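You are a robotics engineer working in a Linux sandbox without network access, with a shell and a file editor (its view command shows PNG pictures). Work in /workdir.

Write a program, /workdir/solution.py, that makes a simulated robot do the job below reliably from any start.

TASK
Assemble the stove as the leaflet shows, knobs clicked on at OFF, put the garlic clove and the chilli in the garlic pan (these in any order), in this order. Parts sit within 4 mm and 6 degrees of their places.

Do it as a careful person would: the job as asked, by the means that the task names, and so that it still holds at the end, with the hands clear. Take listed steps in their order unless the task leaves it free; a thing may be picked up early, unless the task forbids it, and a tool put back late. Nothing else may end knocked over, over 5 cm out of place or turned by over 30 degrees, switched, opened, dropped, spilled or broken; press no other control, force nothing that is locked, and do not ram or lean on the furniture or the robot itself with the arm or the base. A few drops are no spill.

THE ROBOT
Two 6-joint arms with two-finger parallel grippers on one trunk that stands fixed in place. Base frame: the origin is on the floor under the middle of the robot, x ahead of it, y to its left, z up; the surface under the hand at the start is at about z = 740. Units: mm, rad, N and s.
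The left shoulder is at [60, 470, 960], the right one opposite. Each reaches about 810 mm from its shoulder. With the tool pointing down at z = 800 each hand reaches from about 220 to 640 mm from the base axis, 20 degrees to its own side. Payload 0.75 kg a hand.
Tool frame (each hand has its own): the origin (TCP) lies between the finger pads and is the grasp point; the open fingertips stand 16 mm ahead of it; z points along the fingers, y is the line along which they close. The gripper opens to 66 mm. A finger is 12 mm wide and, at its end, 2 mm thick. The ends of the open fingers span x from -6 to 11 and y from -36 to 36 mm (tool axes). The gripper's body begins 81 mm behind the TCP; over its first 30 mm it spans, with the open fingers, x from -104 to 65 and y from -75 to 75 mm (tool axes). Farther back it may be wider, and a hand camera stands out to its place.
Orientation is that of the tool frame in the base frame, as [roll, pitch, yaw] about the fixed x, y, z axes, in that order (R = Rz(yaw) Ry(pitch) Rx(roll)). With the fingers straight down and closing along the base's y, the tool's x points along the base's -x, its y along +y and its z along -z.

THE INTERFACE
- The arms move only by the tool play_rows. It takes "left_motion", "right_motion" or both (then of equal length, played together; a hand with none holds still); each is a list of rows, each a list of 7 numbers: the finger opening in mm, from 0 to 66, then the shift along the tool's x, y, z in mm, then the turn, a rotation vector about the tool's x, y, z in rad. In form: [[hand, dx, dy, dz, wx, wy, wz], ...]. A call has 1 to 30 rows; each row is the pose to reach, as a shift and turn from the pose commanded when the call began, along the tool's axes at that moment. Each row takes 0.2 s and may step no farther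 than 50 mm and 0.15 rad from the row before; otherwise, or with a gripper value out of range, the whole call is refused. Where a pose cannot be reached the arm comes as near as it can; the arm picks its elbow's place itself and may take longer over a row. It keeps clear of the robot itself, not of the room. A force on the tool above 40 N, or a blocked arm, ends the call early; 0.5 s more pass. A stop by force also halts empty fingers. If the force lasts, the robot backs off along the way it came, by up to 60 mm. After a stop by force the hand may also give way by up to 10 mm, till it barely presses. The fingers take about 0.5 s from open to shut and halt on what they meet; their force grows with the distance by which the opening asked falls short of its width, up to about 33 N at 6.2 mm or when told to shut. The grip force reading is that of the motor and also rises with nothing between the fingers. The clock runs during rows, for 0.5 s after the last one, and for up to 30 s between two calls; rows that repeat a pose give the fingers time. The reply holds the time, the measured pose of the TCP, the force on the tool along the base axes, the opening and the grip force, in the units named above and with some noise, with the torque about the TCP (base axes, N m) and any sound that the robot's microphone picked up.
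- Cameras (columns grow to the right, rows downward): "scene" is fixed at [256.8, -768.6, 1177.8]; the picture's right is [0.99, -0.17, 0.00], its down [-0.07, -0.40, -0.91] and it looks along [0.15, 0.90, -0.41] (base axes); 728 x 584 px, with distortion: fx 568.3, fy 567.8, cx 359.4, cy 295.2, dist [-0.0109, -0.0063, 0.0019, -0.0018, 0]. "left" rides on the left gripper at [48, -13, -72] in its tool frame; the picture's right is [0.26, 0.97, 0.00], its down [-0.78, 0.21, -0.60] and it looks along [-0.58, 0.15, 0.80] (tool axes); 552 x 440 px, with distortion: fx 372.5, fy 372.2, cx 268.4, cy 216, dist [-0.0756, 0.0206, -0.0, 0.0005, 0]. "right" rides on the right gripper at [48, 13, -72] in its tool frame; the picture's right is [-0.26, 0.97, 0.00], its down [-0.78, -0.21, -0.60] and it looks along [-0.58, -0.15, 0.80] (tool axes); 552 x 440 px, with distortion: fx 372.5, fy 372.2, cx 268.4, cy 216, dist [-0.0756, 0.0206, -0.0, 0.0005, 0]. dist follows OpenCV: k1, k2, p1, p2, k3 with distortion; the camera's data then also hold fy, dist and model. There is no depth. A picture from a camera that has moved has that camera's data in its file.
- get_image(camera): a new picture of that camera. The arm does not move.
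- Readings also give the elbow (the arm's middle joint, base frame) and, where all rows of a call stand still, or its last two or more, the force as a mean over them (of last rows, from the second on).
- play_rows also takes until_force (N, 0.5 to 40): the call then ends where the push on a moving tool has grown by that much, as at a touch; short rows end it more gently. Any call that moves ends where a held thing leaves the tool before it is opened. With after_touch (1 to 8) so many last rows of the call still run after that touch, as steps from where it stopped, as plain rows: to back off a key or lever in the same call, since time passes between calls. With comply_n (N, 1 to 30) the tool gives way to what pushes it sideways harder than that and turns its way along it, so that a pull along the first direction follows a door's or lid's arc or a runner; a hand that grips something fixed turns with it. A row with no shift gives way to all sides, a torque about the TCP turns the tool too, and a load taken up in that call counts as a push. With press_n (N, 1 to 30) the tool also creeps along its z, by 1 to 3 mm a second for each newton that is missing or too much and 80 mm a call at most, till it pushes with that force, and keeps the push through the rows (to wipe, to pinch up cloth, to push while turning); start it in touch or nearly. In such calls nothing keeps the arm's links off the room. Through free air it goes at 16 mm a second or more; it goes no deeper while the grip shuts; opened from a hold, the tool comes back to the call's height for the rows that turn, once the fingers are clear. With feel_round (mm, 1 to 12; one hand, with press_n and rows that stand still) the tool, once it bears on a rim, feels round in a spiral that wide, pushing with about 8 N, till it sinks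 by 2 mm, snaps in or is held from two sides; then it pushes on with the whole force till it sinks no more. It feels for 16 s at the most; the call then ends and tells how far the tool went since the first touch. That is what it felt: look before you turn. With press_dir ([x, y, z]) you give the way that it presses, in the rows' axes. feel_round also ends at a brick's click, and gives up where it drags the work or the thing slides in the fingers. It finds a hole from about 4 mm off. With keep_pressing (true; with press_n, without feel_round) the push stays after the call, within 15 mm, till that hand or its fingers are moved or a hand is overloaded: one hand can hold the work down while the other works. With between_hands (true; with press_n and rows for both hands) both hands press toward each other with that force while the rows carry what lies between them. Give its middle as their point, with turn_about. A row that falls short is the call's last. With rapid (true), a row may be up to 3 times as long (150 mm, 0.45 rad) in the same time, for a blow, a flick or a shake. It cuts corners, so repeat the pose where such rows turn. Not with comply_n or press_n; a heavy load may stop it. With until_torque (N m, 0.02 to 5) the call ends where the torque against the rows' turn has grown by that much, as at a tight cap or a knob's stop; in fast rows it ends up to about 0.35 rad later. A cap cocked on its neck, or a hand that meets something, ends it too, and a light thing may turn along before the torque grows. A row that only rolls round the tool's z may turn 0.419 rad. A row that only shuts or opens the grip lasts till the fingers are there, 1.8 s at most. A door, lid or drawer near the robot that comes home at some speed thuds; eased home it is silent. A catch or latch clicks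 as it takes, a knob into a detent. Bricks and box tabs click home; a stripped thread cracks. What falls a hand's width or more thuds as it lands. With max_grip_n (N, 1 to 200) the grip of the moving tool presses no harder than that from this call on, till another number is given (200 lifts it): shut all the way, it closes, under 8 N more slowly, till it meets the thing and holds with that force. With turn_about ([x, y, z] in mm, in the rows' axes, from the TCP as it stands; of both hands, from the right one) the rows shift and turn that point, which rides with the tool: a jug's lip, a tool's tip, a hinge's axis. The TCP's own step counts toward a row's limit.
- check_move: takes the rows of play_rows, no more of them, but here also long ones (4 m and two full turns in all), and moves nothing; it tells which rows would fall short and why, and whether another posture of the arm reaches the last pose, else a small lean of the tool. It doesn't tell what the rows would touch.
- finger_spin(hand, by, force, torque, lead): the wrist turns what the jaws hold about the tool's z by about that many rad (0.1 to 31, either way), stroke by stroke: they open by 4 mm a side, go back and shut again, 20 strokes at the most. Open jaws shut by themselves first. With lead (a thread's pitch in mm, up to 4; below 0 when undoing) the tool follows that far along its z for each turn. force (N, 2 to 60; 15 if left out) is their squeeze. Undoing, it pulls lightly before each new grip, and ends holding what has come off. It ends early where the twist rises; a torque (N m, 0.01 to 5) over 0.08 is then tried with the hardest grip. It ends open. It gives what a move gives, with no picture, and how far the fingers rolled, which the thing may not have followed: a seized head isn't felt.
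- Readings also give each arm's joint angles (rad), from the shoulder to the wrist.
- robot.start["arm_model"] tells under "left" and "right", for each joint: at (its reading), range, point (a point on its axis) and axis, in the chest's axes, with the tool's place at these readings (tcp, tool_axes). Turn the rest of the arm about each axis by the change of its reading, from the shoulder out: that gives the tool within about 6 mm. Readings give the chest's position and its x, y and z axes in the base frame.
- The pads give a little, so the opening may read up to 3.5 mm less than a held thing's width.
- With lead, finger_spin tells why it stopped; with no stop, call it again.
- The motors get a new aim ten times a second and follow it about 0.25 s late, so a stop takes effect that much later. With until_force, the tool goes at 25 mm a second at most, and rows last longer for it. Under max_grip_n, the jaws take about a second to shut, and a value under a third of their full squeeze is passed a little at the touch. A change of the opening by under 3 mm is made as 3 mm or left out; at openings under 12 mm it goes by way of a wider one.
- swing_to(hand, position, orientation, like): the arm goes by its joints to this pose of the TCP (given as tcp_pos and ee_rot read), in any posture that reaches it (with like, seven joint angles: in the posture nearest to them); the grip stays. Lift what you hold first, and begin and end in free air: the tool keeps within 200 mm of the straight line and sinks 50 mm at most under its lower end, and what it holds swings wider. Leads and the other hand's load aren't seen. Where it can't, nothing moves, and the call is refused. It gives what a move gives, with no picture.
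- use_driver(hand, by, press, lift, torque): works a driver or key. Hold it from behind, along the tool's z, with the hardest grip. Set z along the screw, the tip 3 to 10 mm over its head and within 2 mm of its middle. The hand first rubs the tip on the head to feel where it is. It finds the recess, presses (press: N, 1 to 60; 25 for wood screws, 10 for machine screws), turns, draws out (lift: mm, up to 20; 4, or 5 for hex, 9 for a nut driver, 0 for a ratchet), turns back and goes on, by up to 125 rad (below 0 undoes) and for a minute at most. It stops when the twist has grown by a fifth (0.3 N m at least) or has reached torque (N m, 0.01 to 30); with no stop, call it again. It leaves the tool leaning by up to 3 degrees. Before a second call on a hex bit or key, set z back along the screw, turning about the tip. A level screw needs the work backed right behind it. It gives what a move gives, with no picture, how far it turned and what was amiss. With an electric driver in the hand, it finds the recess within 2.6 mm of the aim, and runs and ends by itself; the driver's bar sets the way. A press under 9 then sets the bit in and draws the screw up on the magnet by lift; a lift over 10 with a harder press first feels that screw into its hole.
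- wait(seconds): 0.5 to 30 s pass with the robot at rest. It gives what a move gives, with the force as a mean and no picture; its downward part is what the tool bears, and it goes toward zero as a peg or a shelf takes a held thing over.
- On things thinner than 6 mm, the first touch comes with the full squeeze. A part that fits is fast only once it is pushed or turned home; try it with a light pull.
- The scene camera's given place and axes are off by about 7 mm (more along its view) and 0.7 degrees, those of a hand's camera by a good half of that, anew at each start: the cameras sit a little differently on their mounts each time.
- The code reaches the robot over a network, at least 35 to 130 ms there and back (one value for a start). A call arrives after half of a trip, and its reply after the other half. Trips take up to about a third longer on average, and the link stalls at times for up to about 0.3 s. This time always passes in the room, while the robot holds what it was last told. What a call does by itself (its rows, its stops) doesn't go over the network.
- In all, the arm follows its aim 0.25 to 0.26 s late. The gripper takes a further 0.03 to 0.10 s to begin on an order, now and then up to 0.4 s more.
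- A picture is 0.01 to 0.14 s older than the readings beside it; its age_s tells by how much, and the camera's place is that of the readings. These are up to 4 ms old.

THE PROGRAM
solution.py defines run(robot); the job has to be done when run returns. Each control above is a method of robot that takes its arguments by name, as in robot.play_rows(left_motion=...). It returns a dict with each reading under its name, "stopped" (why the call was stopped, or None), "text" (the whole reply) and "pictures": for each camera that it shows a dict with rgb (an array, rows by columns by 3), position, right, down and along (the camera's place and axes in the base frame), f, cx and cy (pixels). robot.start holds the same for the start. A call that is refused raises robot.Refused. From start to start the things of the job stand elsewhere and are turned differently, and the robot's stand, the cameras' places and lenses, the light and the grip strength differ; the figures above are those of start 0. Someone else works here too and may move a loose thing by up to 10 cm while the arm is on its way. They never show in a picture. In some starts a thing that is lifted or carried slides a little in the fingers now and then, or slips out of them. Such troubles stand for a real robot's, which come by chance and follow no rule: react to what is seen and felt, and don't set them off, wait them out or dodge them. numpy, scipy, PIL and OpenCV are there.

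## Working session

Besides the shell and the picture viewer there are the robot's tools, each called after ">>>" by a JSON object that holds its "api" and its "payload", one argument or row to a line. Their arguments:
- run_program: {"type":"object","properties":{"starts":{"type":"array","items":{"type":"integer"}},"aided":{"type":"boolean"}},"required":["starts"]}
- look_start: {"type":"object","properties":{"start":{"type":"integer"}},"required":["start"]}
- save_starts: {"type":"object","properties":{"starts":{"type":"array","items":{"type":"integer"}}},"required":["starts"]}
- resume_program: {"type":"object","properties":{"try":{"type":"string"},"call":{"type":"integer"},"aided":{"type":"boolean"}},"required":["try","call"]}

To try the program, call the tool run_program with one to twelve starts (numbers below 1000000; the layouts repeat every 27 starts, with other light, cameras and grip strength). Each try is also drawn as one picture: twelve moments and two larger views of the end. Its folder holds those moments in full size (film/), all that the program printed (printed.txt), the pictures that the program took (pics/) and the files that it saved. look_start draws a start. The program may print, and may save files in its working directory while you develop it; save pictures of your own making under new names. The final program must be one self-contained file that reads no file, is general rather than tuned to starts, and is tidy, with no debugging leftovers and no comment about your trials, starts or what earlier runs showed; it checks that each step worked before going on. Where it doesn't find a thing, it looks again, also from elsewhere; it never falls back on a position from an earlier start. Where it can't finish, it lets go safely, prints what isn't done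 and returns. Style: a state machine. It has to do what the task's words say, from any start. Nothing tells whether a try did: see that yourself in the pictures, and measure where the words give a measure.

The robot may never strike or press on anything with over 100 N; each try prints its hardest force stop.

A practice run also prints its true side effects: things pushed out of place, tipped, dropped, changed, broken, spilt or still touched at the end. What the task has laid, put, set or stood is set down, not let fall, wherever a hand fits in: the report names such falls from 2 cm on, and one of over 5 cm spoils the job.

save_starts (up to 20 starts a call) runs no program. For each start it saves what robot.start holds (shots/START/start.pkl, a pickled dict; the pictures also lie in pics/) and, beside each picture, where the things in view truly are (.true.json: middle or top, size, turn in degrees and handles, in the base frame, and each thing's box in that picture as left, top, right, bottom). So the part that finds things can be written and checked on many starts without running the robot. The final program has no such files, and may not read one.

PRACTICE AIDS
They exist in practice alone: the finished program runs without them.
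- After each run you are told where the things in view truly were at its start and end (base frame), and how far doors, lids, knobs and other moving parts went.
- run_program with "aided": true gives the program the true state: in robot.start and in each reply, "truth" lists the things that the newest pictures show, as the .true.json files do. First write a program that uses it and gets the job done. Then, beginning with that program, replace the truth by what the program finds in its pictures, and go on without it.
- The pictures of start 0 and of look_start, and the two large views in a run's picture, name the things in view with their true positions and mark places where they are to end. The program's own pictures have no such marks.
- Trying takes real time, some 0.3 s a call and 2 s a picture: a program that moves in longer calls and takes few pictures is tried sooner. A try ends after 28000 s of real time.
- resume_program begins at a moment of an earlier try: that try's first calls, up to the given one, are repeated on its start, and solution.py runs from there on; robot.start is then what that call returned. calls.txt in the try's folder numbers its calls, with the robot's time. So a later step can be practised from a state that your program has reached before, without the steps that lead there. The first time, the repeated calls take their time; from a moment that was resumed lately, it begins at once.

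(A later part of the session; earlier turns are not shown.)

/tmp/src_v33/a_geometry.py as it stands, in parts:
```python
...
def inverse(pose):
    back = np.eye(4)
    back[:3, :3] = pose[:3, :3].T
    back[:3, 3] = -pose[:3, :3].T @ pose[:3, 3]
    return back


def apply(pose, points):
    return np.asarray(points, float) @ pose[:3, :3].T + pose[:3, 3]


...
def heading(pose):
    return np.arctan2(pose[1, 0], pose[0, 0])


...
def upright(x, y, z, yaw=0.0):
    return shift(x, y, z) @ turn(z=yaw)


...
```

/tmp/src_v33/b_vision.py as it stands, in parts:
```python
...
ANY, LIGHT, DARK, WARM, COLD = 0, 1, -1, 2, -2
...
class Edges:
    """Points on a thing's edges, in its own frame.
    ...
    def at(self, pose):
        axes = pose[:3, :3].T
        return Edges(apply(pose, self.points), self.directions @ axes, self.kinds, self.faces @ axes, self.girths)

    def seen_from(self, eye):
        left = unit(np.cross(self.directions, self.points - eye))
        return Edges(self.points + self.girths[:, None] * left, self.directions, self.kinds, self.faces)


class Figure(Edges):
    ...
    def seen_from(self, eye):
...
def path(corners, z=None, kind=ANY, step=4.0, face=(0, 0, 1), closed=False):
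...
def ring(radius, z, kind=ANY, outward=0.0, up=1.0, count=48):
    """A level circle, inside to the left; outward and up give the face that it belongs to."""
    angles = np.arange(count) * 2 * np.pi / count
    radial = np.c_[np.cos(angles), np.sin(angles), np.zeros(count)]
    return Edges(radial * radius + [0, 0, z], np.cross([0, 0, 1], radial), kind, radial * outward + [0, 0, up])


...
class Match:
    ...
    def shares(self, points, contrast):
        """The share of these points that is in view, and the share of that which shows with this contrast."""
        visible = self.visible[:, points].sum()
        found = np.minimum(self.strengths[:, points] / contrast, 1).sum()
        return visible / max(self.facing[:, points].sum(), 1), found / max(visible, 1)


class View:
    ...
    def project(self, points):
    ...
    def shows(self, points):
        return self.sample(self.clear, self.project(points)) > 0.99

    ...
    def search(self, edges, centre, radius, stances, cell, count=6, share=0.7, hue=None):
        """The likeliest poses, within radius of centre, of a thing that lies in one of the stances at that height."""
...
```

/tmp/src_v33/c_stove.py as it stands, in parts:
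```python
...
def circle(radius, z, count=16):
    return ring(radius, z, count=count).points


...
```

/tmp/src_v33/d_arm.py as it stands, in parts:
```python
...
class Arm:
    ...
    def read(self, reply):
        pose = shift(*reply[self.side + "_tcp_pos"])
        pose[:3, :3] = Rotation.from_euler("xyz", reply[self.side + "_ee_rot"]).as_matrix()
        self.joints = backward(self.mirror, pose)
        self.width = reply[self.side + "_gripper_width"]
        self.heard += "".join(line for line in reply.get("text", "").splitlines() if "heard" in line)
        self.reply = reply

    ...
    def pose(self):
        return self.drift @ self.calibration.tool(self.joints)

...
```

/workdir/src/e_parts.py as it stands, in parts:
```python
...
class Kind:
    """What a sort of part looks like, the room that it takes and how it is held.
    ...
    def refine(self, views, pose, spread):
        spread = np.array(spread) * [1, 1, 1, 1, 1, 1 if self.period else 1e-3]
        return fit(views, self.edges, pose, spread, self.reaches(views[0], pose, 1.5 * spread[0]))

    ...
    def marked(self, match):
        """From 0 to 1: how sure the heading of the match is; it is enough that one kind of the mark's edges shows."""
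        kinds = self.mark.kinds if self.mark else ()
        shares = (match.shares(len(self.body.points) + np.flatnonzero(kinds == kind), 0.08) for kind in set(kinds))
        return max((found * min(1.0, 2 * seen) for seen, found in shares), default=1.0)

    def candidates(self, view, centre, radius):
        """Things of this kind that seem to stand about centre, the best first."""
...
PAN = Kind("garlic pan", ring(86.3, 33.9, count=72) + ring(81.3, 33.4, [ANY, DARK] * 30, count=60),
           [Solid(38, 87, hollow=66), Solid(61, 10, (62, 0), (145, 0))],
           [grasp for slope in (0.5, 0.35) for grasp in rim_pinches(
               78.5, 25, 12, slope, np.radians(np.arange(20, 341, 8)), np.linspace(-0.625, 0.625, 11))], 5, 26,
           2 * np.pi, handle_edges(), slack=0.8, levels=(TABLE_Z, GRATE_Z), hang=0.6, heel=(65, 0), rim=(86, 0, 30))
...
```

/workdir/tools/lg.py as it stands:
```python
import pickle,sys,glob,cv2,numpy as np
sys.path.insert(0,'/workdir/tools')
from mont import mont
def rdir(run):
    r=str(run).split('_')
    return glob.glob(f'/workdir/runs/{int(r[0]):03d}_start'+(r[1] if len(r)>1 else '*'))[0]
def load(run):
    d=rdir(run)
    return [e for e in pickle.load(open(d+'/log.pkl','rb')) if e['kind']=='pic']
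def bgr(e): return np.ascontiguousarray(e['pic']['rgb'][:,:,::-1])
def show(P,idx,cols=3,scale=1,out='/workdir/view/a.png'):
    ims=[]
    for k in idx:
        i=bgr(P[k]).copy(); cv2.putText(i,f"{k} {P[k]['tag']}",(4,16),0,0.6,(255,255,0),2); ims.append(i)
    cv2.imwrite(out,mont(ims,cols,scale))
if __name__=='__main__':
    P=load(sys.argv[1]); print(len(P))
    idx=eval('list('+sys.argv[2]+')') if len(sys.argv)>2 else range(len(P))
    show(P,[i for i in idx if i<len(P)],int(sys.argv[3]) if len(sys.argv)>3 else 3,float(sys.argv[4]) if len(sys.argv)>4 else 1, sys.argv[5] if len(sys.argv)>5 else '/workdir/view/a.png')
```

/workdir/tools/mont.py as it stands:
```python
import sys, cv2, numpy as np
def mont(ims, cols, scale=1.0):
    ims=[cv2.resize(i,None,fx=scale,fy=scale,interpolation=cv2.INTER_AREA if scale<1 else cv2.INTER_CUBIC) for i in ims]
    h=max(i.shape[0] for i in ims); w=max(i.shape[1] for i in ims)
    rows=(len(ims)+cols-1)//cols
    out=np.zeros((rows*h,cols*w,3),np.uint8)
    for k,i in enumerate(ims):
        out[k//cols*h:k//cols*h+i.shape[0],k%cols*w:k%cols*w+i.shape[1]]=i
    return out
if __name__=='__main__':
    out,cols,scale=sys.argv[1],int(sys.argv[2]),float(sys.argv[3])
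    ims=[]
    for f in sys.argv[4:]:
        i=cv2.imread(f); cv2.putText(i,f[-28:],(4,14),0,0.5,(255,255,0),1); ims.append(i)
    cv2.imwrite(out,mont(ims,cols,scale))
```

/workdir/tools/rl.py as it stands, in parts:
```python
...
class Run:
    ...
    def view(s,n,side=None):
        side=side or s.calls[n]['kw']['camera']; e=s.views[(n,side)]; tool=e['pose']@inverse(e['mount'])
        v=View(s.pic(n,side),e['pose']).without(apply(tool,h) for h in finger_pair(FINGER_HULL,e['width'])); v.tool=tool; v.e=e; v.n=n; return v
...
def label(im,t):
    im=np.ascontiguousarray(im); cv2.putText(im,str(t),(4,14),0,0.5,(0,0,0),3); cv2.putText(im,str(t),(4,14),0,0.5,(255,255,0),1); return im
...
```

```bash
cd /workdir && cat tools/rl.py | head -60; sed -n 55,316p src/b_vision.py
```

```text
from core import *
import json
from lg import rdir
class Run:
    def __init__(s,name):
        s.dir=rdir(name); s.log=pickle.load(open(s.dir+'/log.pkl','rb')); s.start=int(s.dir.split('start')[1])
        s.calls={e['n']:e for e in s.log if e['t']=='call'}
        s.views={}
        for e in s.log:
            if e['t']=='view': s.views[(e['n'],e['side'])]=e
        from lay import truth
        s.t0=truth(s.start%27); b=s.t0['table stove body'][0]; s.S=upright(b[0],b[1],0,np.radians(b[3]+90))
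    def pic(s,n,side):
        if n==0: f=f'{s.dir}/pics/000_{side}'
        else:
            fs=sorted((x for x in glob.glob(s.dir+'/pics/*.png') if not x.split('/')[-1].startswith('000_')),key=lambda x:int(x.split('/')[-1].split('_')[0])); ns=[k for k in sorted(s.calls) if s.calls[k]['name']=='get_image']
            f=fs[ns.index(n)][:-4]; assert f.endswith(side)
        p=json.load(open(f+'.json')); p['rgb']=cv2.imread(f+'.png')[...,::-1].copy(); return p
    def view(s,n,side=None):
        side=side or s.calls[n]['kw']['camera']; e=s.views[(n,side)]; tool=e['pose']@inverse(e['mount'])
        v=View(s.pic(n,side),e['pose']).without(apply(tool,h) for h in finger_pair(FINGER_HULL,e['width'])); v.tool=tool; v.e=e; v.n=n; return v
    def truth(s,n=None):
        out=[]
        for t in s.calls[n]['o'].get('truth',[]):
            if 'centre' in t: out.append((t['name'],apply(inverse(s.S),t['centre']),np.radians(t.get('yaw',0))-heading(s.S),t))
        return out
def label(im,t):
    im=np.ascontiguousarray(im); cv2.putText(im,str(t),(4,14),0,0.5,(0,0,0),3); cv2.putText(im,str(t),(4,14),0,0.5,(255,255,0),1); return im
class Fake:
    def __init__(s,st): s.start=pickle.load(open(f'/workdir/shots/{st%27}/start.pkl','rb'))
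def recal(r,side,verbose=False):
    a=Arm(Fake(r.start),side); ks=[k for k,s in sorted(r.views) if s==side and not r.views[(k,s)].get('tag')]
    if side=='left': ks=ks[:10]
    shots=[(r.pic(k,side),r.views[(k,side)]['joints']) for k in ks]
    a.calibration.origin=r.views[(ks[-1],side)]['foot']; a.calibration.adopt(a.calibration.errors); n=calibrate(a,shots); a.ks=ks; a.shots=shots
    return a
def survey(name):
    import os
    r=Run(name); f=f'/workdir/view/cal_{name}.pkl'
    if not os.path.exists(f): pickle.dump({s:(lambda c:(c.origin,c.errors))(recal(r,s).calibration) for s in ('left','right')},open(f,'wb'))
    C=pickle.load(open(f,'rb')); out=[]
    for (n,side),e in sorted(r.views.items()):
        if e.get('tag'):
            a=Arm(Fake(r.start),side); a.calibration.origin=C[side][0]; a.calibration.adopt(C[side][1]); v=a.view(r.pic(n,side),e['joints']); v.n=n; v.side=side; out.append(v)
    return r,out
def tr(r):
    return [(k,apply(inverse(r.S),p[:3]),np.radians(p[3])-heading(r.S)) for k,l in r.t0.items() for p in l]
        axes = np.linalg.svd([eye])[2]
        across = np.array([axes[1], np.cross(unit(eye), axes[1])]).T

        def flat(points):
            return (points @ across / (1 - points @ eye / (eye @ eye))[:, None]).astype(np.float32)

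        hulls = [piece[cv2.convexHull(flat(piece), returnPoints=False)[:, 0]] for piece in self.pieces]
        lines = []
        for hull in hulls:
            ends = np.r_[hull, hull[:1]]
            lengths = np.r_[0, np.linalg.norm(np.diff(flat(ends), axis=0), axis=1).cumsum()]
            places = np.arange(0, lengths[-1], 1.5)
            points = np.stack([np.interp(places, lengths, axis) for axis in ends.T], 1)
            ways = unit(np.diff(ends, axis=0))[np.searchsorted(lengths, places, "right") - 1]
            others = [flat(other) for other in hulls if other is not hull]
            outside = [all(cv2.pointPolygonTest(other, point, True) < 0.3 for other in others)
                       for point in flat(points).tolist()]
            lines.append(Edges(points, ways, self.kind, eye)[np.array(outside)])
        outline = joined(lines)
        return joined([outline[np.linspace(0, len(outline.points) - 1, self.COUNT).astype(int)], *self.details])


def joined(pieces):
    return Edges(*map(np.concatenate, zip(*(piece.arrays() for piece in pieces))))


def path(corners, z=None, kind=ANY, step=4.0, face=(0, 0, 1), closed=False):
    corners = np.array(corners, float)
    if z is not None:
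        corners = np.c_[corners, np.full(len(corners), z)]
    if closed:
        corners = np.r_[corners, corners[:1]]
    pieces = []
    for start, end in zip(corners, corners[1:]):
        count = max(1, round(np.linalg.norm(end - start) / step))
        parts = (np.arange(count)[:, None] + 0.5) / count
        pieces.append(Edges(start + (end - start) * parts, unit(end - start), kind, face))
    return joined(pieces)


def rod(start, end, radius, kind=ANY, step=4.0):
    """Both outlines of a round rod that is of this kind."""
    axis = path([start, end], step=step)
    return joined(Edges(axis.points, axis.directions, -side * kind, girths=side * radius) for side in (1, -1))


def rounded(corners, z, kind, step=2.5):
    """The outline of a body with a rounded edge; corners are (x, y, rounding), counter-clockwise."""
    line = path(corners, step=step, closed=True)
    along = unit(line.directions * [1, 1, 0])
    roundings = line.points[:, 2]
    core = line.points * [1, 1, 0] + [0, 0, z] + np.cross([0, 0, 1], along) * roundings[:, None]
    return Edges(core, along, kind, girths=-roundings)


def ring(radius, z, kind=ANY, outward=0.0, up=1.0, count=48):
    """A level circle, inside to the left; outward and up give the face that it belongs to."""
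    angles = np.arange(count) * 2 * np.pi / count
    radial = np.c_[np.cos(angles), np.sin(angles), np.zeros(count)]
    return Edges(radial * radius + [0, 0, z], np.cross([0, 0, 1], radial), kind, radial * outward + [0, 0, up])


def rounded_ring(radius, z, rounding, kind, count):
    core = ring(radius - rounding, z, count=count)
    return Edges(core.points, core.directions, kind, girths=-rounding)


class Match:
    """A fitted pose with its information matrix; for each view and edge point, whether the point faces the
    camera, whether it is in view, and the strength of the edge that lies where it should."""

    def __init__(self, pose, information, facing, visible, strengths):
        self.pose, self.information = pose, information
        self.facing, self.visible, self.strengths = facing, visible, strengths
        self.seen, self.found = self.shares(slice(None), FAINT)

    def shares(self, points, contrast):
        """The share of these points that is in view, and the share of that which shows with this contrast."""
        visible = self.visible[:, points].sum()
        found = np.minimum(self.strengths[:, points] / contrast, 1).sum()
        return visible / max(self.facing[:, points].sum(), 1), found / max(visible, 1)


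class View:
    """One picture and the pose of the camera that took it."""

    def __init__(self, picture, pose):
        self.pose = pose
        self.light = cv2.GaussianBlur(picture["rgb"].astype(np.float32) ** 2, (0, 0), 0.8)
        self.rgb = np.sqrt(self.light)
        self.tones = np.log(self.rgb + 25)
        self.lens = np.array([[picture["f"], 0, picture["cx"]], [0, picture["fy"], picture["cy"]], [0, 0, 1]])
        self.distortion = np.array(picture["dist"], float)
        self.clear = np.zeros(self.rgb.shape[:2], np.float32)
        self.clear[2:-2, 2:-2] = 1

    def project(self, points):
        local = apply(inverse(self.pose), points)
        depth = np.maximum(local[..., 2], 1.0)
        x, y = local[..., 0] / depth, local[..., 1] / depth
        k1, k2, p1, p2 = self.distortion[:4]
        square = np.minimum(x * x + y * y, 1.6)
        gain = 1 + k1 * square + k2 * square * square
        bent = np.stack([x * gain + 2 * p1 * x * y + p2 * (square + 2 * x * x),
                         y * gain + p1 * (square + 2 * y * y) + 2 * p2 * x * y], -1)
        pixels = np.clip(bent * np.diag(self.lens)[:2] + self.lens[:2, 2], -9999, 9999)
        return np.where(local[..., 2:] > 1, pixels, -9999)

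    @staticmethod
    def sample(image, pixels):
        grid = pixels.astype(np.float32).reshape(len(pixels), -1, 2)
        values = cv2.remap(image, grid, None, cv2.INTER_LINEAR, borderMode=cv2.BORDER_REPLICATE)
        return values.reshape(pixels.shape[:-1] + image.shape[2:])

    def shows(self, points):
        return self.sample(self.clear, self.project(points)) > 0.99

    def off_hue(self, pixels, hue):
        """Which pixels show ratios of red to green and to blue beyond these bounds; glare may pale a colour."""
        colours = self.sample(self.rgb, pixels) + 8
        ratios, glare = colours[..., :1] / colours[..., 1:], colours[..., 1:2] > GLARE
        return ((ratios < hue[0]) & ~glare | (ratios > hue[1])).any(-1) & (self.sample(self.clear, pixels) > 0.99)

    def without(self, hulls, margin=4):
        """This view with the parts left out that lie behind these sets of points."""
        view = copy.copy(self)
        view.clear = self.clear.copy()
        for points in hulls:
            points = points[apply(inverse(self.pose), points)[:, 2] > 5]
            if len(points) >= 3:
                outline = cv2.convexHull(self.project(points).round().astype(np.int32))
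                cv2.fillConvexPoly(view.clear, outline, 0)
                cv2.polylines(view.clear, [outline], True, 0, 2 * margin)
        return view

    def facing(self, edges):
        return (unit(self.pose[:3, 3] - edges.points) * unit(edges.faces)).sum(1) > 0.1

    def trace(self, edges, reach):
        """Seeks each edge point across its direction: pixels, normals, which are in view, strengths."""
        pixels = self.project(edges.points)
        along = unit(self.project(edges.points + 0.5 * edges.directions) - pixels)
        normals = np.c_[along[:, 1], -along[:, 0]]
        steps = np.arange(-reach - 1, reach + 1.1, 0.5)
        line = pixels[:, None] + normals[:, None] * steps[:, None]
        profile = sum(self.sample(self.light, line + aside * along[:, None]) for aside in (-1.2, 0, 1.2)) / 3
        level = cv2.dilate(profile, np.ones((1, 13)))[:, 1:-1]
        slope = (profile[:, 2:] - profile[:, :-2]) / (2 * level + 50 * np.sqrt(level) + 100)
        warmth = np.log(np.sqrt(profile) + 25) @ WARMTH
        kinds = edges.kinds[:, None]
        signed = np.sign(kinds) * np.where(np.abs(kinds) == WARM, warmth[:, 2:] - warmth[:, :-2], slope.mean(2))
        strength = np.where(kinds == ANY, np.sqrt((slope ** 2).mean(2)), signed)
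        steps, clear = steps[1:-1], self.sample(self.clear, line[:, 1:-1]) > 0.99
        peaks = np.zeros(strength.shape, bool)
        peaks[:, 1:-1] = (strength[:, 1:-1] >= strength[:, 2:]) & (strength[:, 1:-1] > strength[:, :-2])
        merit = np.where(peaks & clear & (strength > FAINT),
                         np.sqrt(np.abs(strength)) * np.exp(-0.5 * (steps / reach) ** 2), 0)
        rows, best = np.arange(len(pixels)), np.clip(merit.argmax(1), 1, len(steps) - 2)
        before, top, after = (strength[rows, best + k] for k in (-1, 0, 1))
        bend = np.minimum(before - 2 * top + after, -1e-9)
        offsets = steps[best] + np.clip(0.25 * (before - after) / bend, -0.5, 0.5)
        seen = self.facing(edges) & clear[:, len(steps) // 2]
        return pixels + normals * offsets[:, None], normals, seen, top * seen * (merit[rows, best] > 0)

    def locate(self, edges, spread, reaches):
        """Refines the camera's own pose by edges that are known to stand still."""
        match = fit([self], edges.at(inverse(self.pose)), self.pose, spread, reaches)
        match.pose = self.pose @ inverse(match.pose) @ self.pose
        return match

    def plan(self, centre, z, radius, cell):
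        """Pixels of a level square as seen from above; rows run along x and columns along y."""
        steps = np.arange(-round(radius / cell), round(radius / cell) + 1) * cell
        return self.project(np.stack(np.broadcast_arrays(centre[0] + steps[:, None], centre[1] + steps, z), -1))

    def edge_fields(self, centre, z, radius, cell):
        """For such a square: where it is in view, its edges by doubled angle, its steps of light and of warmth."""
        pixels = self.plan(centre, z, radius, cell)
        clear = cv2.erode((self.sample(self.clear, pixels) > 0.99).astype(np.float32), np.ones((3, 3)))
        tones = cv2.GaussianBlur(self.sample(self.tones, pixels), (0, 0), 0.7)
        dx, dy = np.gradient(tones, axis=(0, 1))
        gain = clear / ((dx * dx + dy * dy).mean(2) + 0.03 ** 2)
        fields = [(dx * dx - dy * dy).mean(2) * gain, (2 * dx * dy).mean(2) * gain]
        fields += [slope.mean(2) * np.sqrt(gain) for slope in (dx, dy)]
        dx, dy = dx @ WARMTH, dy @ WARMTH
        fields += [slope * clear / np.sqrt(dx * dx + dy * dy + 0.03 ** 2) for slope in (dx, dy)]
        return [clear] + [cv2.GaussianBlur(field, (0, 0), 0.7) for field in fields]

    def search(self, edges, centre, radius, stances, cell, count=6, share=0.7, hue=None):
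        """The likeliest poses, within radius of centre, of a thing that lies in one of the stances at that height."""
        patterns = []
        for stance in stances:
            pattern = edges.seen_from(apply(inverse(stance), self.pose[:3, 3] - centre)).at(stance)
            patterns.append(pattern[(unit(pattern.faces)[:, 2] > 0.3) & (np.abs(pattern.directions[:, 2]) < 0.7)])
        points = joined(patterns).points
        if not len(points):
            return []
        border = int(np.linalg.norm(points[:, :2], axis=1).max() / cell) + 2
        half = max(1, round(radius / cell))
        size = 2 * half + 1
        fields = {level: self.edge_fields(centre, centre[2] + 2 * level, (half + border) * cell, cell)
                  for level in set(np.round(points[:, 2] / 2))}
        scores = np.zeros((len(stances), size, size), np.float32)
        for score, pattern in zip(scores, patterns):
            seen = np.zeros_like(score)
            corners = np.round(pattern.points[:, :2] / cell).astype(int) + border
            for (row, column), (ny, nx, _), kind, level in zip(corners, unit(pattern.directions * [1, -1, 0]).tolist(),
                                                                pattern.kinds, np.round(pattern.points[:, 2] / 2)):
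                clear, cosine, sine, light_x, light_y, warm_x, warm_y = (
                    field[row:row + size, column:column + size] for field in fields[level])
                if kind == ANY:
                    score += (nx * nx - ny * ny) * cosine + 2 * nx * ny * sine
                else:
                    along_x, along_y = (warm_x, warm_y) if abs(kind) == WARM else (light_x, light_y)
                    score += float(np.sign(kind)) * (nx * along_x + ny * along_y)
                seen += clear
            score /= np.maximum(seen, share * len(corners) + 1e-3)
        if hue:
            wrong = self.off_hue(self.plan(centre, centre[2] + points[:, 2].mean(), half * cell, cell), hue)
            scores *= cv2.blur(wrong.astype(np.float32), (5, 5)) < 0.7
        poses, apart, crowd = [], max(2, border // 4), np.zeros((size, size))
        for _ in range(count):
            k, row, column = np.unravel_index(scores.argmax(), scores.shape)
            if scores[k, row, column] < 0.15:
                break
            poses.append(moved(stances[k], np.add(centre, [(row - half) * cell, (column - half) * cell, 0])))
            alike = np.linalg.norm((np.array(stances) - stances[k])[:, :3, :3], axis=(1, 2)) < 0.7
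            rows, columns = (slice(max(0, middle - apart), middle + apart + 1) for middle in (row, column))
            crowd[rows, columns] += 1
            scores[alike, rows, columns] = scores[:, crowd > 4] = 0
        return poses


def fit(views, edges, pose, spread, reaches, start=(0,) * 6):
    """Refines a thing's pose; spread is how far it may be off, as three shifts and three turns of its own.

    A seventh unknown is by how many pixels light and warm patches look wider than they are.
    """
    prior = np.diag(1 / np.square(np.r_[spread, reaches[-1] / 2]))
    change, sides = np.r_[start, 0.0], np.sign(edges.kinds)
    for reach in reaches:
        now = pose @ from_vector(change[:6])
        shown = [edges.seen_from(apply(inverse(now), view.pose[:3, 3])) for view in views]
        traces = [view.trace(each.at(now), reach) for view, each in zip(views, shown)]
        pixels, normals, seen, strengths = map(np.array, zip(*traces))

        def misses(vector):
            there = pose @ from_vector(vector[:6])
            places = np.array([view.project(apply(there, each.points)) for view, each in zip(views, shown)])
            return (((places - pixels) * normals).sum(2) + vector[6] * sides).ravel()

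        miss = misses(change)
        slopes = np.stack([(misses(change + 1e-4 * axis) - miss) / 1e-4 for axis in np.eye(7)], 1)
        for scale in (reach, reach / 2, reach / 3, reach / 3):
            weights = (strengths.ravel() > 0) / (1 + (miss / scale) ** 2) ** 2 / (0.4 + reach / 4) ** 2
            information = slopes.T @ (slopes * weights[:, None])
            change = change - np.linalg.solve(information + prior, slopes.T @ (weights * miss) + prior @ change)
            miss = misses(change)
    pose = pose @ from_vector(change[:6])
    facing = np.array([view.facing(each.at(pose)) for view, each in zip(views, shown)])
    information = information[:6, :6] - np.outer(information[6, :6], information[6, :6]) / (information + prior)[6, 6]
    return Match(pose, information, facing | seen, seen, strengths * (np.abs(miss) < 0.6 * reach).reshape(seen.shape))
```

```bash
cd /workdir/tools && export OMP_NUM_THREADS=1 && cat core.py | head -50 && cat > t103.py <<'E'
from rl import *
r=Run('34_145'); ns=[n for n in sorted(r.calls) if r.calls[n]['name']=='get_image' and 552<n<562]; print(ns)
true=upright(256,-16,740,np.radians(2))
ims=[]
for n in ns[:4]:
    v=r.view(n); ts=PAN.candidates(v,true[:3,3],30); t=ts[0]
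    m=PAN.refine([v],true,(2,2,1,.01,.01,.03))
    print(n,t.merit,t.headed,heading(t.pose),PAN.marked(m),[ (k,m.shares(len(PAN.body.points)+np.flatnonzero(PAN.mark.kinds==k),0.08)) for k in set(PAN.mark.kinds)])
    im=cv2.resize(v.rgb.astype(np.uint8),None,fx=1.5,fy=1.5)
    e=PAN.edges.seen_from(apply(inverse(m.pose),v.pose[:3,3])).at(m.pose)
    for p,s,k in zip(v.project(e.points),m.strengths[0],e.kinds): cv2.circle(im,tuple((p*1.5+.25).round().astype(int).tolist()),1,(0,255,0) if s>0.04 else (255,0,0),-1)
    ims.append(label(im,n))
while len(ims)<4: ims.append(ims[0]*0)
cv2.imwrite('/workdir/view/t103.png',np.vstack([np.hstack(ims[:2]),np.hstack(ims[2:])])[...,::-1])
E
python t103.py
```

```text
import glob,pickle,sys
for _f in sorted(glob.glob('/workdir/src/[a-y]_*.py')): exec(compile(open(_f).read(),_f,'exec'))
np.set_printoptions(precision=2, suppress=True, linewidth=200)
sys.path.insert(0,'/workdir/tools')
from mont import mont
def given(pic):
    T=shift(*pic['position']); T[:3,:3]=Rotation.from_matrix(np.array([pic['right'],pic['down'],pic['along']]).T).as_matrix(); return T
def camT(c):
    T=shift(*c.p); T[:3,:3]=c.R; return T
def overlay(v,edges,T,size=None,pad=10,reach=2,flip=True):
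    E=edges.at(T).seen_from(v.pose[:3,3]); px,n,seen,found=v.trace(E,reach); uv=v.project(E.points); good=(found>0)&(np.linalg.norm(px-uv,axis=1)<1.2)
    im=v.rgb[...,::-1].astype(np.uint8).copy(); im[v.clear<0.5]=im[v.clear<0.5]//2+np.uint8([50,0,0]); lo=np.zeros(2); k=1
    if size and seen.any():
        lo=uv[seen].min(0)-pad; k=size/(uv[seen].max(0)+pad-lo).max()
        im=cv2.warpAffine(im,np.array([[k,0,-lo[0]*k],[0,k,-lo[1]*k]]),(size,size),flags=cv2.INTER_CUBIC)
    for p,g in zip((uv[seen]-lo)*k,good[seen]): cv2.circle(im,tuple(p.round().astype(int).tolist()),1,(0,255,0) if g else (255,0,255),-1)
    return np.ascontiguousarray(im[::-1,::-1]) if flip else im
[554, 556, 558, 560]
554 0.9318181818181818 False 0.08771371116078859 0.34568093224827734 [(np.int64(1), (np.float64(1.0), np.float64(0.34568093224827734))), (np.int64(-2), (np.float64(1.0), np.float64(0.0)))]
556 0.8311849641499801 True -1.5456020117160578 0.44127279919173035 [(np.int64(1), (np.float64(1.0), np.float64(0.44127279919173035))), (np.int64(-2), (np.float64(1.0), np.float64(0.0)))]
558 0.8396325236518102 False -0.2295296668725601 0.20001928275451064 [(np.int64(1), (np.float64(1.0), np.float64(0.20001928275451064))), (np.int64(-2), (np.float64(1.0), np.float64(0.009857304394245148)))]
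560 0.9230617866981503 False -0.7137270640953601 0.14507019985467196 [(np.int64(1), (np.float64(1.0), np.float64(0.14507019985467196))), (np.int64(-2), (np.float64(1.0), np.float64(0.010107614492115221)))]
```

View /workdir/view/t103.png

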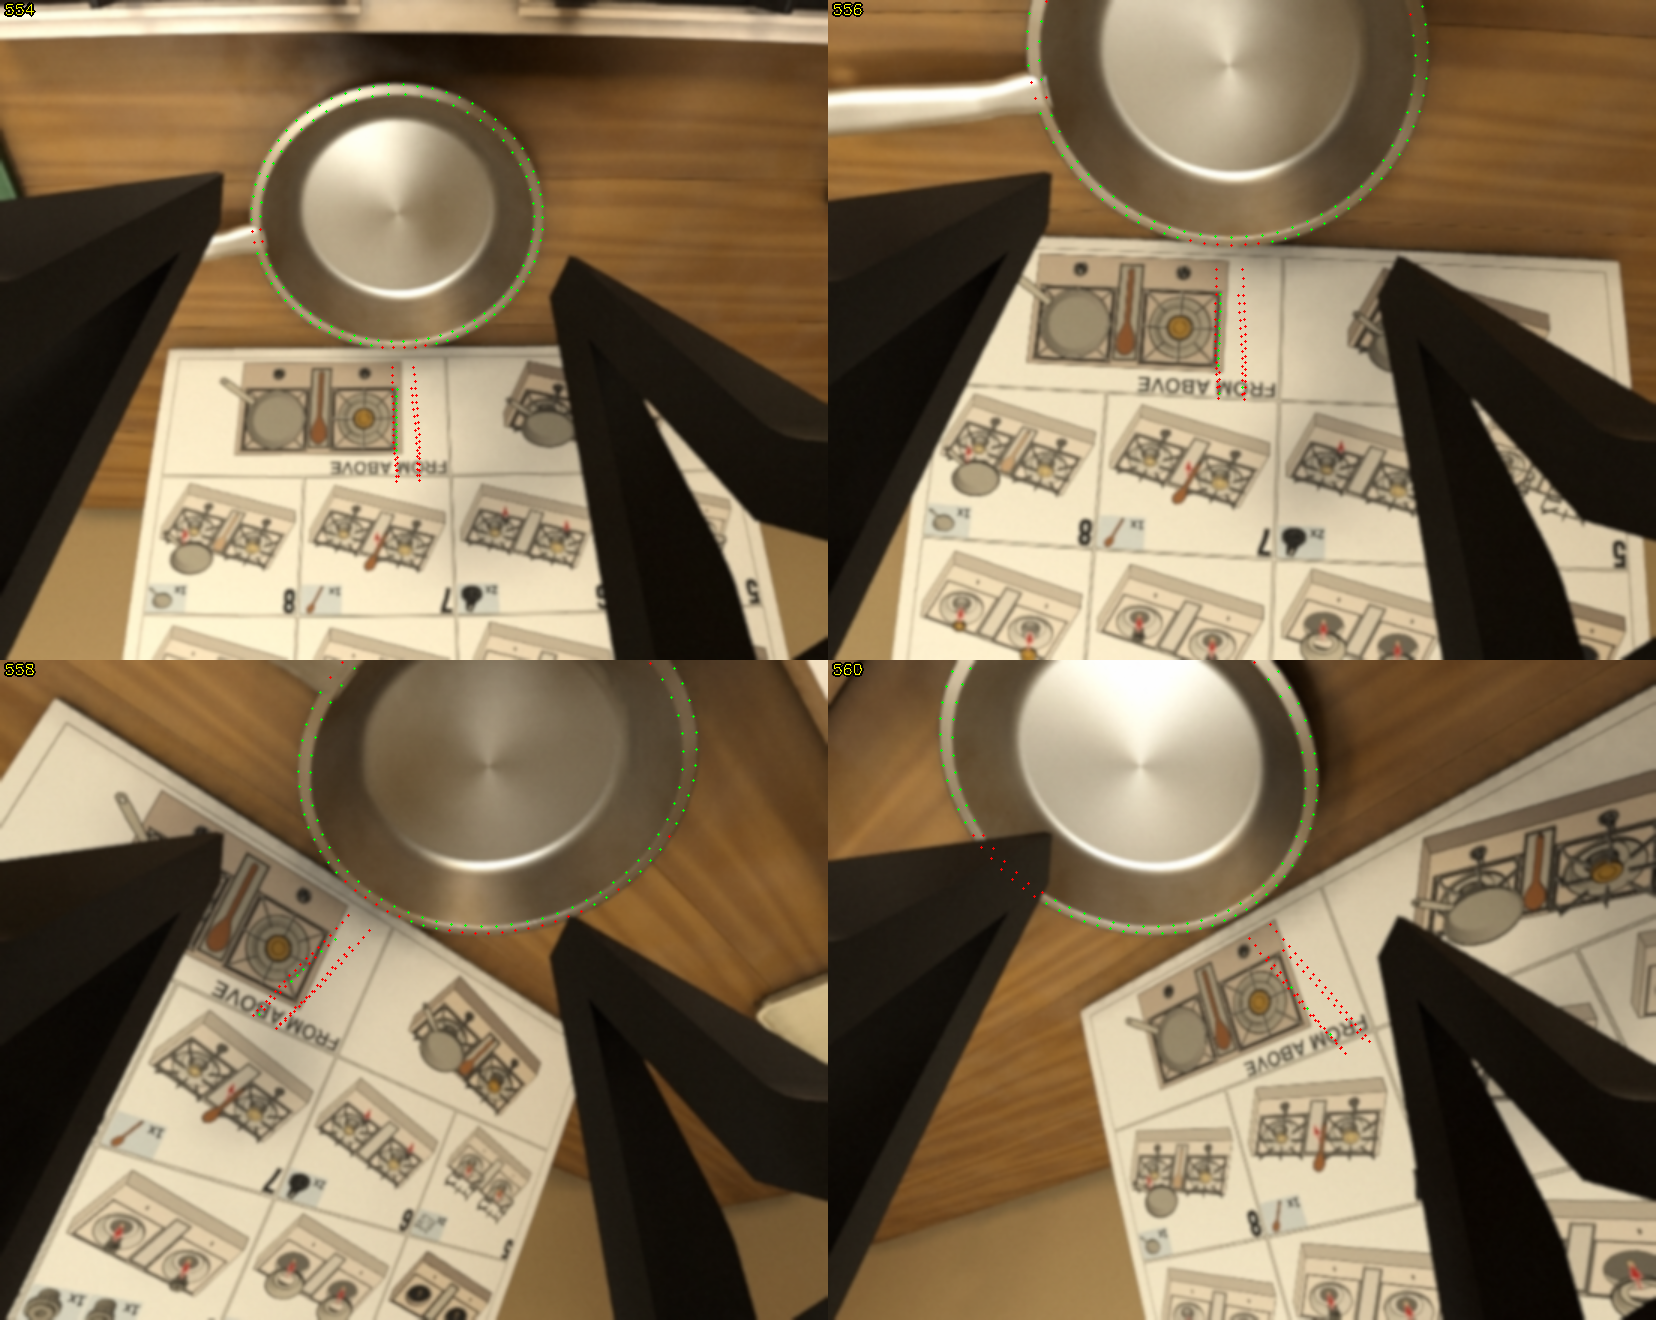

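```bash
cd /workdir/tools && export OMP_NUM_THREADS=1 && cat > t104.py <<'E'
from rl import *
import re
def old_handle():
    core, top = (path(side[::-1], kind=LIGHT, step=6) + path(np.multiply(side, [1, -1, 1]), kind=LIGHT, step=6)
                 for side in ([(97, 4.1, 41), (125, 5.3, 47.2), (160, 6.5, 53), (205, 5.8, 60)],[(112, 4.9, 46.3), (160, 7.6, 55), (198, 7.6, 61)]))
    return Edges(core.points, core.directions, COLD, girths=-3.1) + top
OLD=Kind("garlic pan",ring(85.9, 35.3, count=72) + ring(80.8, 35, count=60),PAN.solids,[],5,26,2*np.pi,old_handle(),slack=0.8)
ims=[]
for name,true in (('34_145',upright(256,-16,740,np.radians(-88))),('34_150',upright(246,33,740,np.radians(-89)))):
  r=Run(name); first=int(re.search(r'#(\d+) t=\d+ PLAN',open(r.dir+'/out.txt').read()).group(1))
  for n in [n for (n,s) in sorted(r.views) if 25<n<=first and r.calls[n]['name']=='get_image']:
    v=r.view(n)
    if v.shows(apply(true,circle(86,35))).mean()<0.35: continue
    out=[]
    for K in (OLD,PAN):
        ts=[t for t in K.candidates(v,true[:3,3]+[20,20,0],60) if np.linalg.norm((t.pose-true)[:3,3])<12]
        m=K.refine([v],true,(2,2,1,.01,.01,.03))
        out.append((['%.2f %s %.0f'%(t.merit,t.headed,np.degrees(heading(t.pose))) for t in ts[:1]],['%.2f %.2f'%m.shares(len(K.body.points)+np.flatnonzero(K.mark.kinds==k),0.08) for k in (LIGHT,COLD)]))
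    print(name,n,r.calls[n]['kw']['camera'],out)
    im=v.rgb.astype(np.uint8).copy()
    e=PAN.edges.seen_from(apply(inverse(m.pose),v.pose[:3,3])).at(m.pose)
    for p,s,k in zip(v.project(e.points),m.strengths[0],e.kinds): cv2.circle(im,tuple((p).round().astype(int).tolist()),0,(0,255,0) if s>0.04 else (255,0,0),-1)
    ims.append(label(im,name+' %d'%n))
ims=ims[:12]
while len(ims)%3: ims.append(ims[0]*0)
cv2.imwrite('/workdir/view/t104.png',np.vstack([np.hstack(ims[k:k+3]) for k in range(0,len(ims),3)])[...,::-1])
E
python t104.py; cat ../src/f_scene.py ../src/g_setup.py
```

```text
34_145 33 right [(['0.65 False 26'], ['0.00 0.00', '0.00 0.00']), (['0.58 False 27'], ['0.00 0.00', '0.00 0.00'])]
34_145 37 right [(['0.67 True -95'], ['1.00 0.35', '1.00 0.73']), (['0.67 True -94'], ['1.00 0.35', '1.00 0.76'])]
34_145 39 right [(['0.54 True 121'], ['0.11 0.00', '0.21 0.50']), (['0.51 True 121'], ['0.11 0.33', '0.21 0.73'])]
34_145 41 right [(['0.68 False -178'], ['0.00 0.00', '0.05 0.34']), (['0.70 False -177'], ['0.00 0.00', '0.05 0.33'])]
34_145 43 right [(['0.55 False 141'], ['0.00 0.00', '0.00 0.00']), (['0.52 False 140'], ['0.00 0.00', '0.00 0.00'])]
34_145 45 right [([], ['0.39 0.19', '0.42 0.58']), ([], ['0.46 0.45', '0.50 0.45'])]
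34_145 64 right [(['0.65 True -90'], ['1.00 0.53', '1.00 0.80']), (['0.59 True -89'], ['1.00 0.37', '1.00 0.84'])]
34_145 73 left [(['0.93 False 4'], ['0.00 0.00', '0.00 0.00']), (['0.93 False 5'], ['0.00 0.00', '0.00 0.00'])]
34_145 81 left [(['0.89 False -88'], ['0.18 0.85', '0.26 0.78']), (['0.88 False -87'], ['0.14 0.00', '0.26 0.85'])]
34_145 103 left [(['0.92 False -15'], ['0.00 0.00', '0.00 0.00']), (['0.92 False -15'], ['0.00 0.00', '0.00 0.00'])]
34_150 34 right [(['0.71 False -91'], ['0.04 0.00', '0.18 0.85']), (['0.64 False -89'], ['0.04 0.00', '0.18 0.85'])]
34_150 38 right [(['0.71 True -92'], ['1.00 0.89', '1.00 0.71']), (['0.68 True -91'], ['1.00 0.89', '1.00 0.50'])]
34_150 40 right [(['0.61 True 109'], ['1.00 0.29', '1.00 0.36']), (['0.54 True 113'], ['1.00 0.31', '1.00 0.36'])]
34_150 42 right [(['0.58 True -90'], ['0.71 0.08', '0.71 0.57']), (['0.64 True -172'], ['0.71 0.11', '0.71 0.46'])]
34_150 44 right [(['0.71 False 95'], ['0.00 0.00', '0.00 0.00']), (['0.66 False 132'], ['0.00 0.00', '0.00 0.00'])]
34_150 46 right [(['0.60 True 113'], ['0.21 0.28', '0.32 0.45']), (['0.53 True -114'], ['0.21 0.40', '0.34 0.44'])]
34_150 74 left [(['0.88 False -4'], ['0.00 0.00', '0.03 1.00']), (['0.89 False -3'], ['0.00 0.00', '0.03 1.00'])]
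34_150 76 left [(['0.64 True -91'], ['1.00 0.38', '1.00 0.63']), (['0.67 True -89'], ['1.00 0.04', '1.00 0.91'])]
34_150 82 left [(['0.89 True -90'], ['0.93 0.25', '0.87 0.69']), (['0.93 False 18'], ['0.89 0.36', '0.84 0.29'])]
34_150 104 left [(['0.87 False -7'], ['0.00 0.00', '0.00 0.00']), (['0.87 False -23'], ['0.00 0.00', '0.00 0.00'])]


# ---------------------------------------------------------------- what stands where, and ways round it

HAND_BODY = np.r_[box_points((-30, 0, 33), np.linspace(-78, 78, 9), (-76, -105)),
                  box_points((47, 68), (-28, 0, 28), (-70, -97)),
                  box_points((-112, -85, -55), (-30, 0, 30), (-95, -140)),
                  box_points((-35, 35), (-35, 35), (-140, -180, -220))]
FINGER_BODY = np.array([(-2, 1, 14), (8, 1, 14), (3, 3, 14), (-8, 2, 0), (12, 2, 0), (3, 10, 0), (-15, 3, -20),
                        (16, 3, -20), (3, 19, -20), (-24, 4, -42), (28, 4, -42), (-20, 27, -42), (26, 27, -42)], float)


class Scene:
    """The things seen so far, in the stove's frame."""

    BODY = Solid(TOP_Z - 2, half=(HALF_DEPTH, HALF_WIDTH))
    SPINDLE = Solid(TOP_Z + 11, 3, at=(SPINDLE_X, SIDE_Y))
    PEDESTAL = Solid(868, half=(185, 900))
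    LEAFLET_X, LEAFLET_LEAN = 400.0, 0.25

    def __init__(self):
        self.things, self.vacated = [], []
        self.to_base = np.eye(4)

    def add(self, new):
        """Takes a thing in unless a surer one holds its place."""
        rivals = [thing for thing in self.things if thing.clashes(new)]
        if all(thing.step is None and thing.rank() < new.rank() for thing in rivals):
            self.things = [thing for thing in self.things if thing not in rivals] + [new]

    def admits(self, new):
        """Whether the thing could be resting there, and isn't a known one of about its size."""
        alike = (thing for thing in self.things if 0.6 < thing.kind.radius / new.kind.radius < 1.7)
        return (TABLE_Z - 8 < new.bottom() < self.floor(new.middle()) + 35
                and all(np.linalg.norm(thing.middle() - new.middle()) > 17 for thing in alike))

    def clearings(self, thing):
        """Level spots with room for the thing: the nearest that parts were taken from, and the stove's panel."""
        def clear(spots):
            return [spot for spot in spots if self.distance(circle(thing.kind.radius, 14) + spot, thing).min() > 8]

        return clear(sorted(self.vacated, key=lambda spot: np.linalg.norm(spot - thing.middle())))[:3] + clear([PANEL])

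    def floor(self, point):
        """The height of the table, the stove or the parts on it at this spot."""
        fitted = copy.copy(self)
        fitted.things = [thing for thing in self.things if thing.step and thing.step.done]
        column = np.array([(point[0], point[1], z) for z in np.arange(TABLE_Z, TABLE_Z + 160, 2.0)])
        return column[fitted.distance(column) <= 0, 2].max()

    def distance(self, points, but=None, closely=False):
        """How far each point is from the table, the stove and all known things but one."""
        folded = np.c_[points[:, 0], np.abs(points[:, 1]), points[:, 2]]
        in_well = np.linalg.norm(folded[:, :2] - [BURNER_X, SIDE_Y], axis=1) < 64
        distances = [points[:, 2] - TABLE_Z - 1, self.BODY.distance(points) + 24 * in_well,
                     self.SPINDLE.distance(folded), self.PEDESTAL.distance(apply(self.to_base, points)),
                     self.LEAFLET_X + self.LEAFLET_LEAN * (points[:, 2] - TABLE_Z) - points[:, 0]]
        low, high = points.min(0) - 40, points.max(0) + 40
        for thing in self.things:
            middle, size = thing.pose[:3, 3], thing.kind.radius + thing.kind.height
            if thing is not but and np.all(middle + size > low) and np.all(middle - size < high):
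                distances.append(thing.distance(points, closely))
        return np.min(distances, axis=0)

    def room(self, tools, points, but=None, closely=False):
        """The least room round these points of the tool frame at any of these poses."""
        return self.distance(np.concatenate([apply(tool, points) for tool in tools]), but, closely).min()


def fingers(opening):
    return np.concatenate(finger_pair(FINGER_BODY, opening))


def hand(opening):
    return np.r_[HAND_BODY, fingers(opening)]


def aimed(arm, target, distance, swing, pitch, row=-0.2):
    """Tool pose that shows the target from that far off, at that height in the picture."""
    toward = np.asarray(target) - arm.shoulder
    tool = turn(z=np.arctan2(toward[1], toward[0]) + swing) @ turn(y=-pitch) @ DOWN
    return moved(tool, target - apply(tool @ arm.calibration.mount, distance * unit(np.array([0, row, 1]))))


def viewpoint(arm, scene, target, distance, swing=0.0, pitch=-0.35, exposed=False):
    """The free and reachable pose for a look at the target that comes nearest to this swing and pitch.

    If the target is to be exposed, nothing known may stand in the line of sight.
    """
    choices = itertools.product((0, -0.4, 0.4, -0.8, 0.8), np.arange(-0.6, 0.95, 0.1), (1, 1.2, 1.45, 1.75, 0.85))
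    for more, tilt, scale in sorted(choices, key=lambda c: abs(c[0]) + 1.5 * abs(c[1] - pitch) + 2 * abs(c[2] - 1)):
        pose = aimed(arm, target, distance * scale, swing + more, tilt)
        if arm.reaches(pose) and pose[2, 3] > TABLE_Z + 85 and scene.room([pose], hand(OPEN)) > 30:
            sight = np.linspace(target, (pose @ arm.calibration.mount)[:3, 3], 30)
            room = scene.distance(sight, closely=True)
            if not exposed or room[4:].min() > min(room[0], 14) - 2:
                return pose
    return None


def route(arm, scene, goal, load, clearance):
    """Poses that lead to the goal: up as far as need be, across, with a load straight if that can be, and down."""
    start, points, pace = arm.pose, hand(max(arm.width, arm.opening)), 0.6 if load else 1.0
    if load:
        points = np.r_[points, apply(inverse(start) @ load.pose, load.kind.corners)]
    best, most = None, -np.inf
    for height in min(start[2, 3], goal[2, 3]) + np.arange(0, 260, 12):
        ends = [moved(pose, (0, 0, max(0.0, height - pose[2, 3]))) for pose in (start, goal)]
        first, last = arm.joints_near(ends[0], arm.joints), arm.joints_near(ends[1], arm.joints_for(goal))
        count = int(np.max(np.abs(last - first) / [0.07, 0.08, 0.1, 0.12, 0.12, 0.13]) / pace) + 2
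        across = [arm.drift @ arm.calibration.tool(joints) for joints in np.linspace(first, last, count)]
        if load:
            line = np.linspace(across[0][:3, 3], across[-1][:3, 3], count)
            straight = [moved(pose, point - pose[:3, 3]) for pose, point in zip(across, line)]
            across = straight if all(map(arm.reaches, straight)) else across
        room = scene.room(across, points, load)
        if room > most:
            best, most = across, room
        if room >= clearance:
            break
    return arm.line(start, best[0], 22 * pace)[:-1] + best + arm.line(best[-1], goal, 20 * pace)


# ---------------------------------------------------------------- finding the stove and calibrating the arms on it

def match_fingers(pictures, side):
    """The camera's pose in the tool frame, from the outline of the open fingers in several pictures."""
    brightest = dict(pictures[0], rgb=np.max([picture["rgb"] for picture in pictures], axis=0))
    spread = (3.5, 2.5, 4, 0.004, 0.004, 0.004)
    return View(brightest, MOUNTS[side]).locate(finger_edges(OPEN), spread, (35, 25, 16, 8, 4, 2))


def locate_roughly(view, stove):
    """Locates the camera in the stove's frame, given a rough pose of the stove."""
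    view = copy.copy(view)
    view.pose = inverse(stove) @ view.pose
    return view.locate(STOVE, (20, 20, 15, 0.08, 0.08, 0.08), (30, 20, 12, 6, 3, 2))


def evidence(match):
    return match.seen * (match.found - 0.5)


def find_stove(views):
    """The stove's pose that the views agree on best, or None."""
    best, least, stances = None, 0.2, headings(np.arange(-4, 5) / 10)
    for view in views:
        eye, along = view.pose[:3, 3], view.pose[:3, 2]
        middle = eye + along * (TOP_Z - eye[2]) / along[2]
        for stove in view.search(STOVE[::2], (middle[0], middle[1], 0), 330, stances, 7, 6, 0.15):
            total = sum(max(0, evidence(locate_roughly(other, stove))) for other in views)
            if total > least:
                best, least = stove, total
    return best


def sight_stove(view, trusted):
    """Locates the camera by the bare stove, or gives None; unless its pose is trusted, the stove is sought."""
    if trusted:
        match = view.locate(STOVE, (5, 5, 5, 0.02, 0.02, 0.02), (12, 6, 3, 2))
    else:
        stoves = [np.eye(4)] + view.search(STOVE[::2], (0, 0, 0), 70, headings((-0.08, 0, 0.08)), 6, 3, 0.1)
        match = max((locate_roughly(view, stove) for stove in stoves), key=evidence)
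    return match if match.seen > 0.1 and match.found > 0.7 else None


def calibrate(arm, shots):
    """Fits the arm's calibration to (picture, joints) pairs; tells how many of them show the stove."""
    arm.calibration.finger_match = match_fingers([picture for picture, _ in shots], arm.side)
    for trusted in (False, True):
        matches = [(joints, sight_stove(arm.view(picture, joints), trusted)) for picture, joints in shots]
        sightings = [(joints, match) for joints, match in matches if match]
        arm.calibration.solve(sightings)
    return len(sightings)


CALIBRATION_VIEWS = {
    "left": [((35, -130), 260, 0.7, -0.2), ((-60, -130), 230, -0.5, -0.5), ((20, -130), 230, 0.0, 0.35),
             ((0, 0), 300, -1.2, -0.1), ((35, 130), 250, 1.2, -0.3), ((35, 130), 250, -0.3, 0.4),
             ((-40, 130), 280, 0.0, -0.6), ((0, 100), 280, 2.0, -0.2), ((0, -100), 280, 2.6, 0.2),
             ((0, -100), 280, -2.6, -0.1)],
    "right": [((-40, -170), 330, 0.0, 0.1), ((-100, -190), 230, 0.5, 0.3), ((20, -170), 300, -0.6, 0.4),
              ((-90, -200), 220, -0.3, 0.6), ((0, -160), 350, 0.9, 0.2), ((-120, -220), 260, 0.0, -0.2),
              ((35, -150), 300, 0.2, 0.75), ((-50, -160), 280, 2.6, 0.2), ((-50, -160), 280, 2.0, -0.2),
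              ((-50, -160), 280, -2.6, -0.1)]}
```

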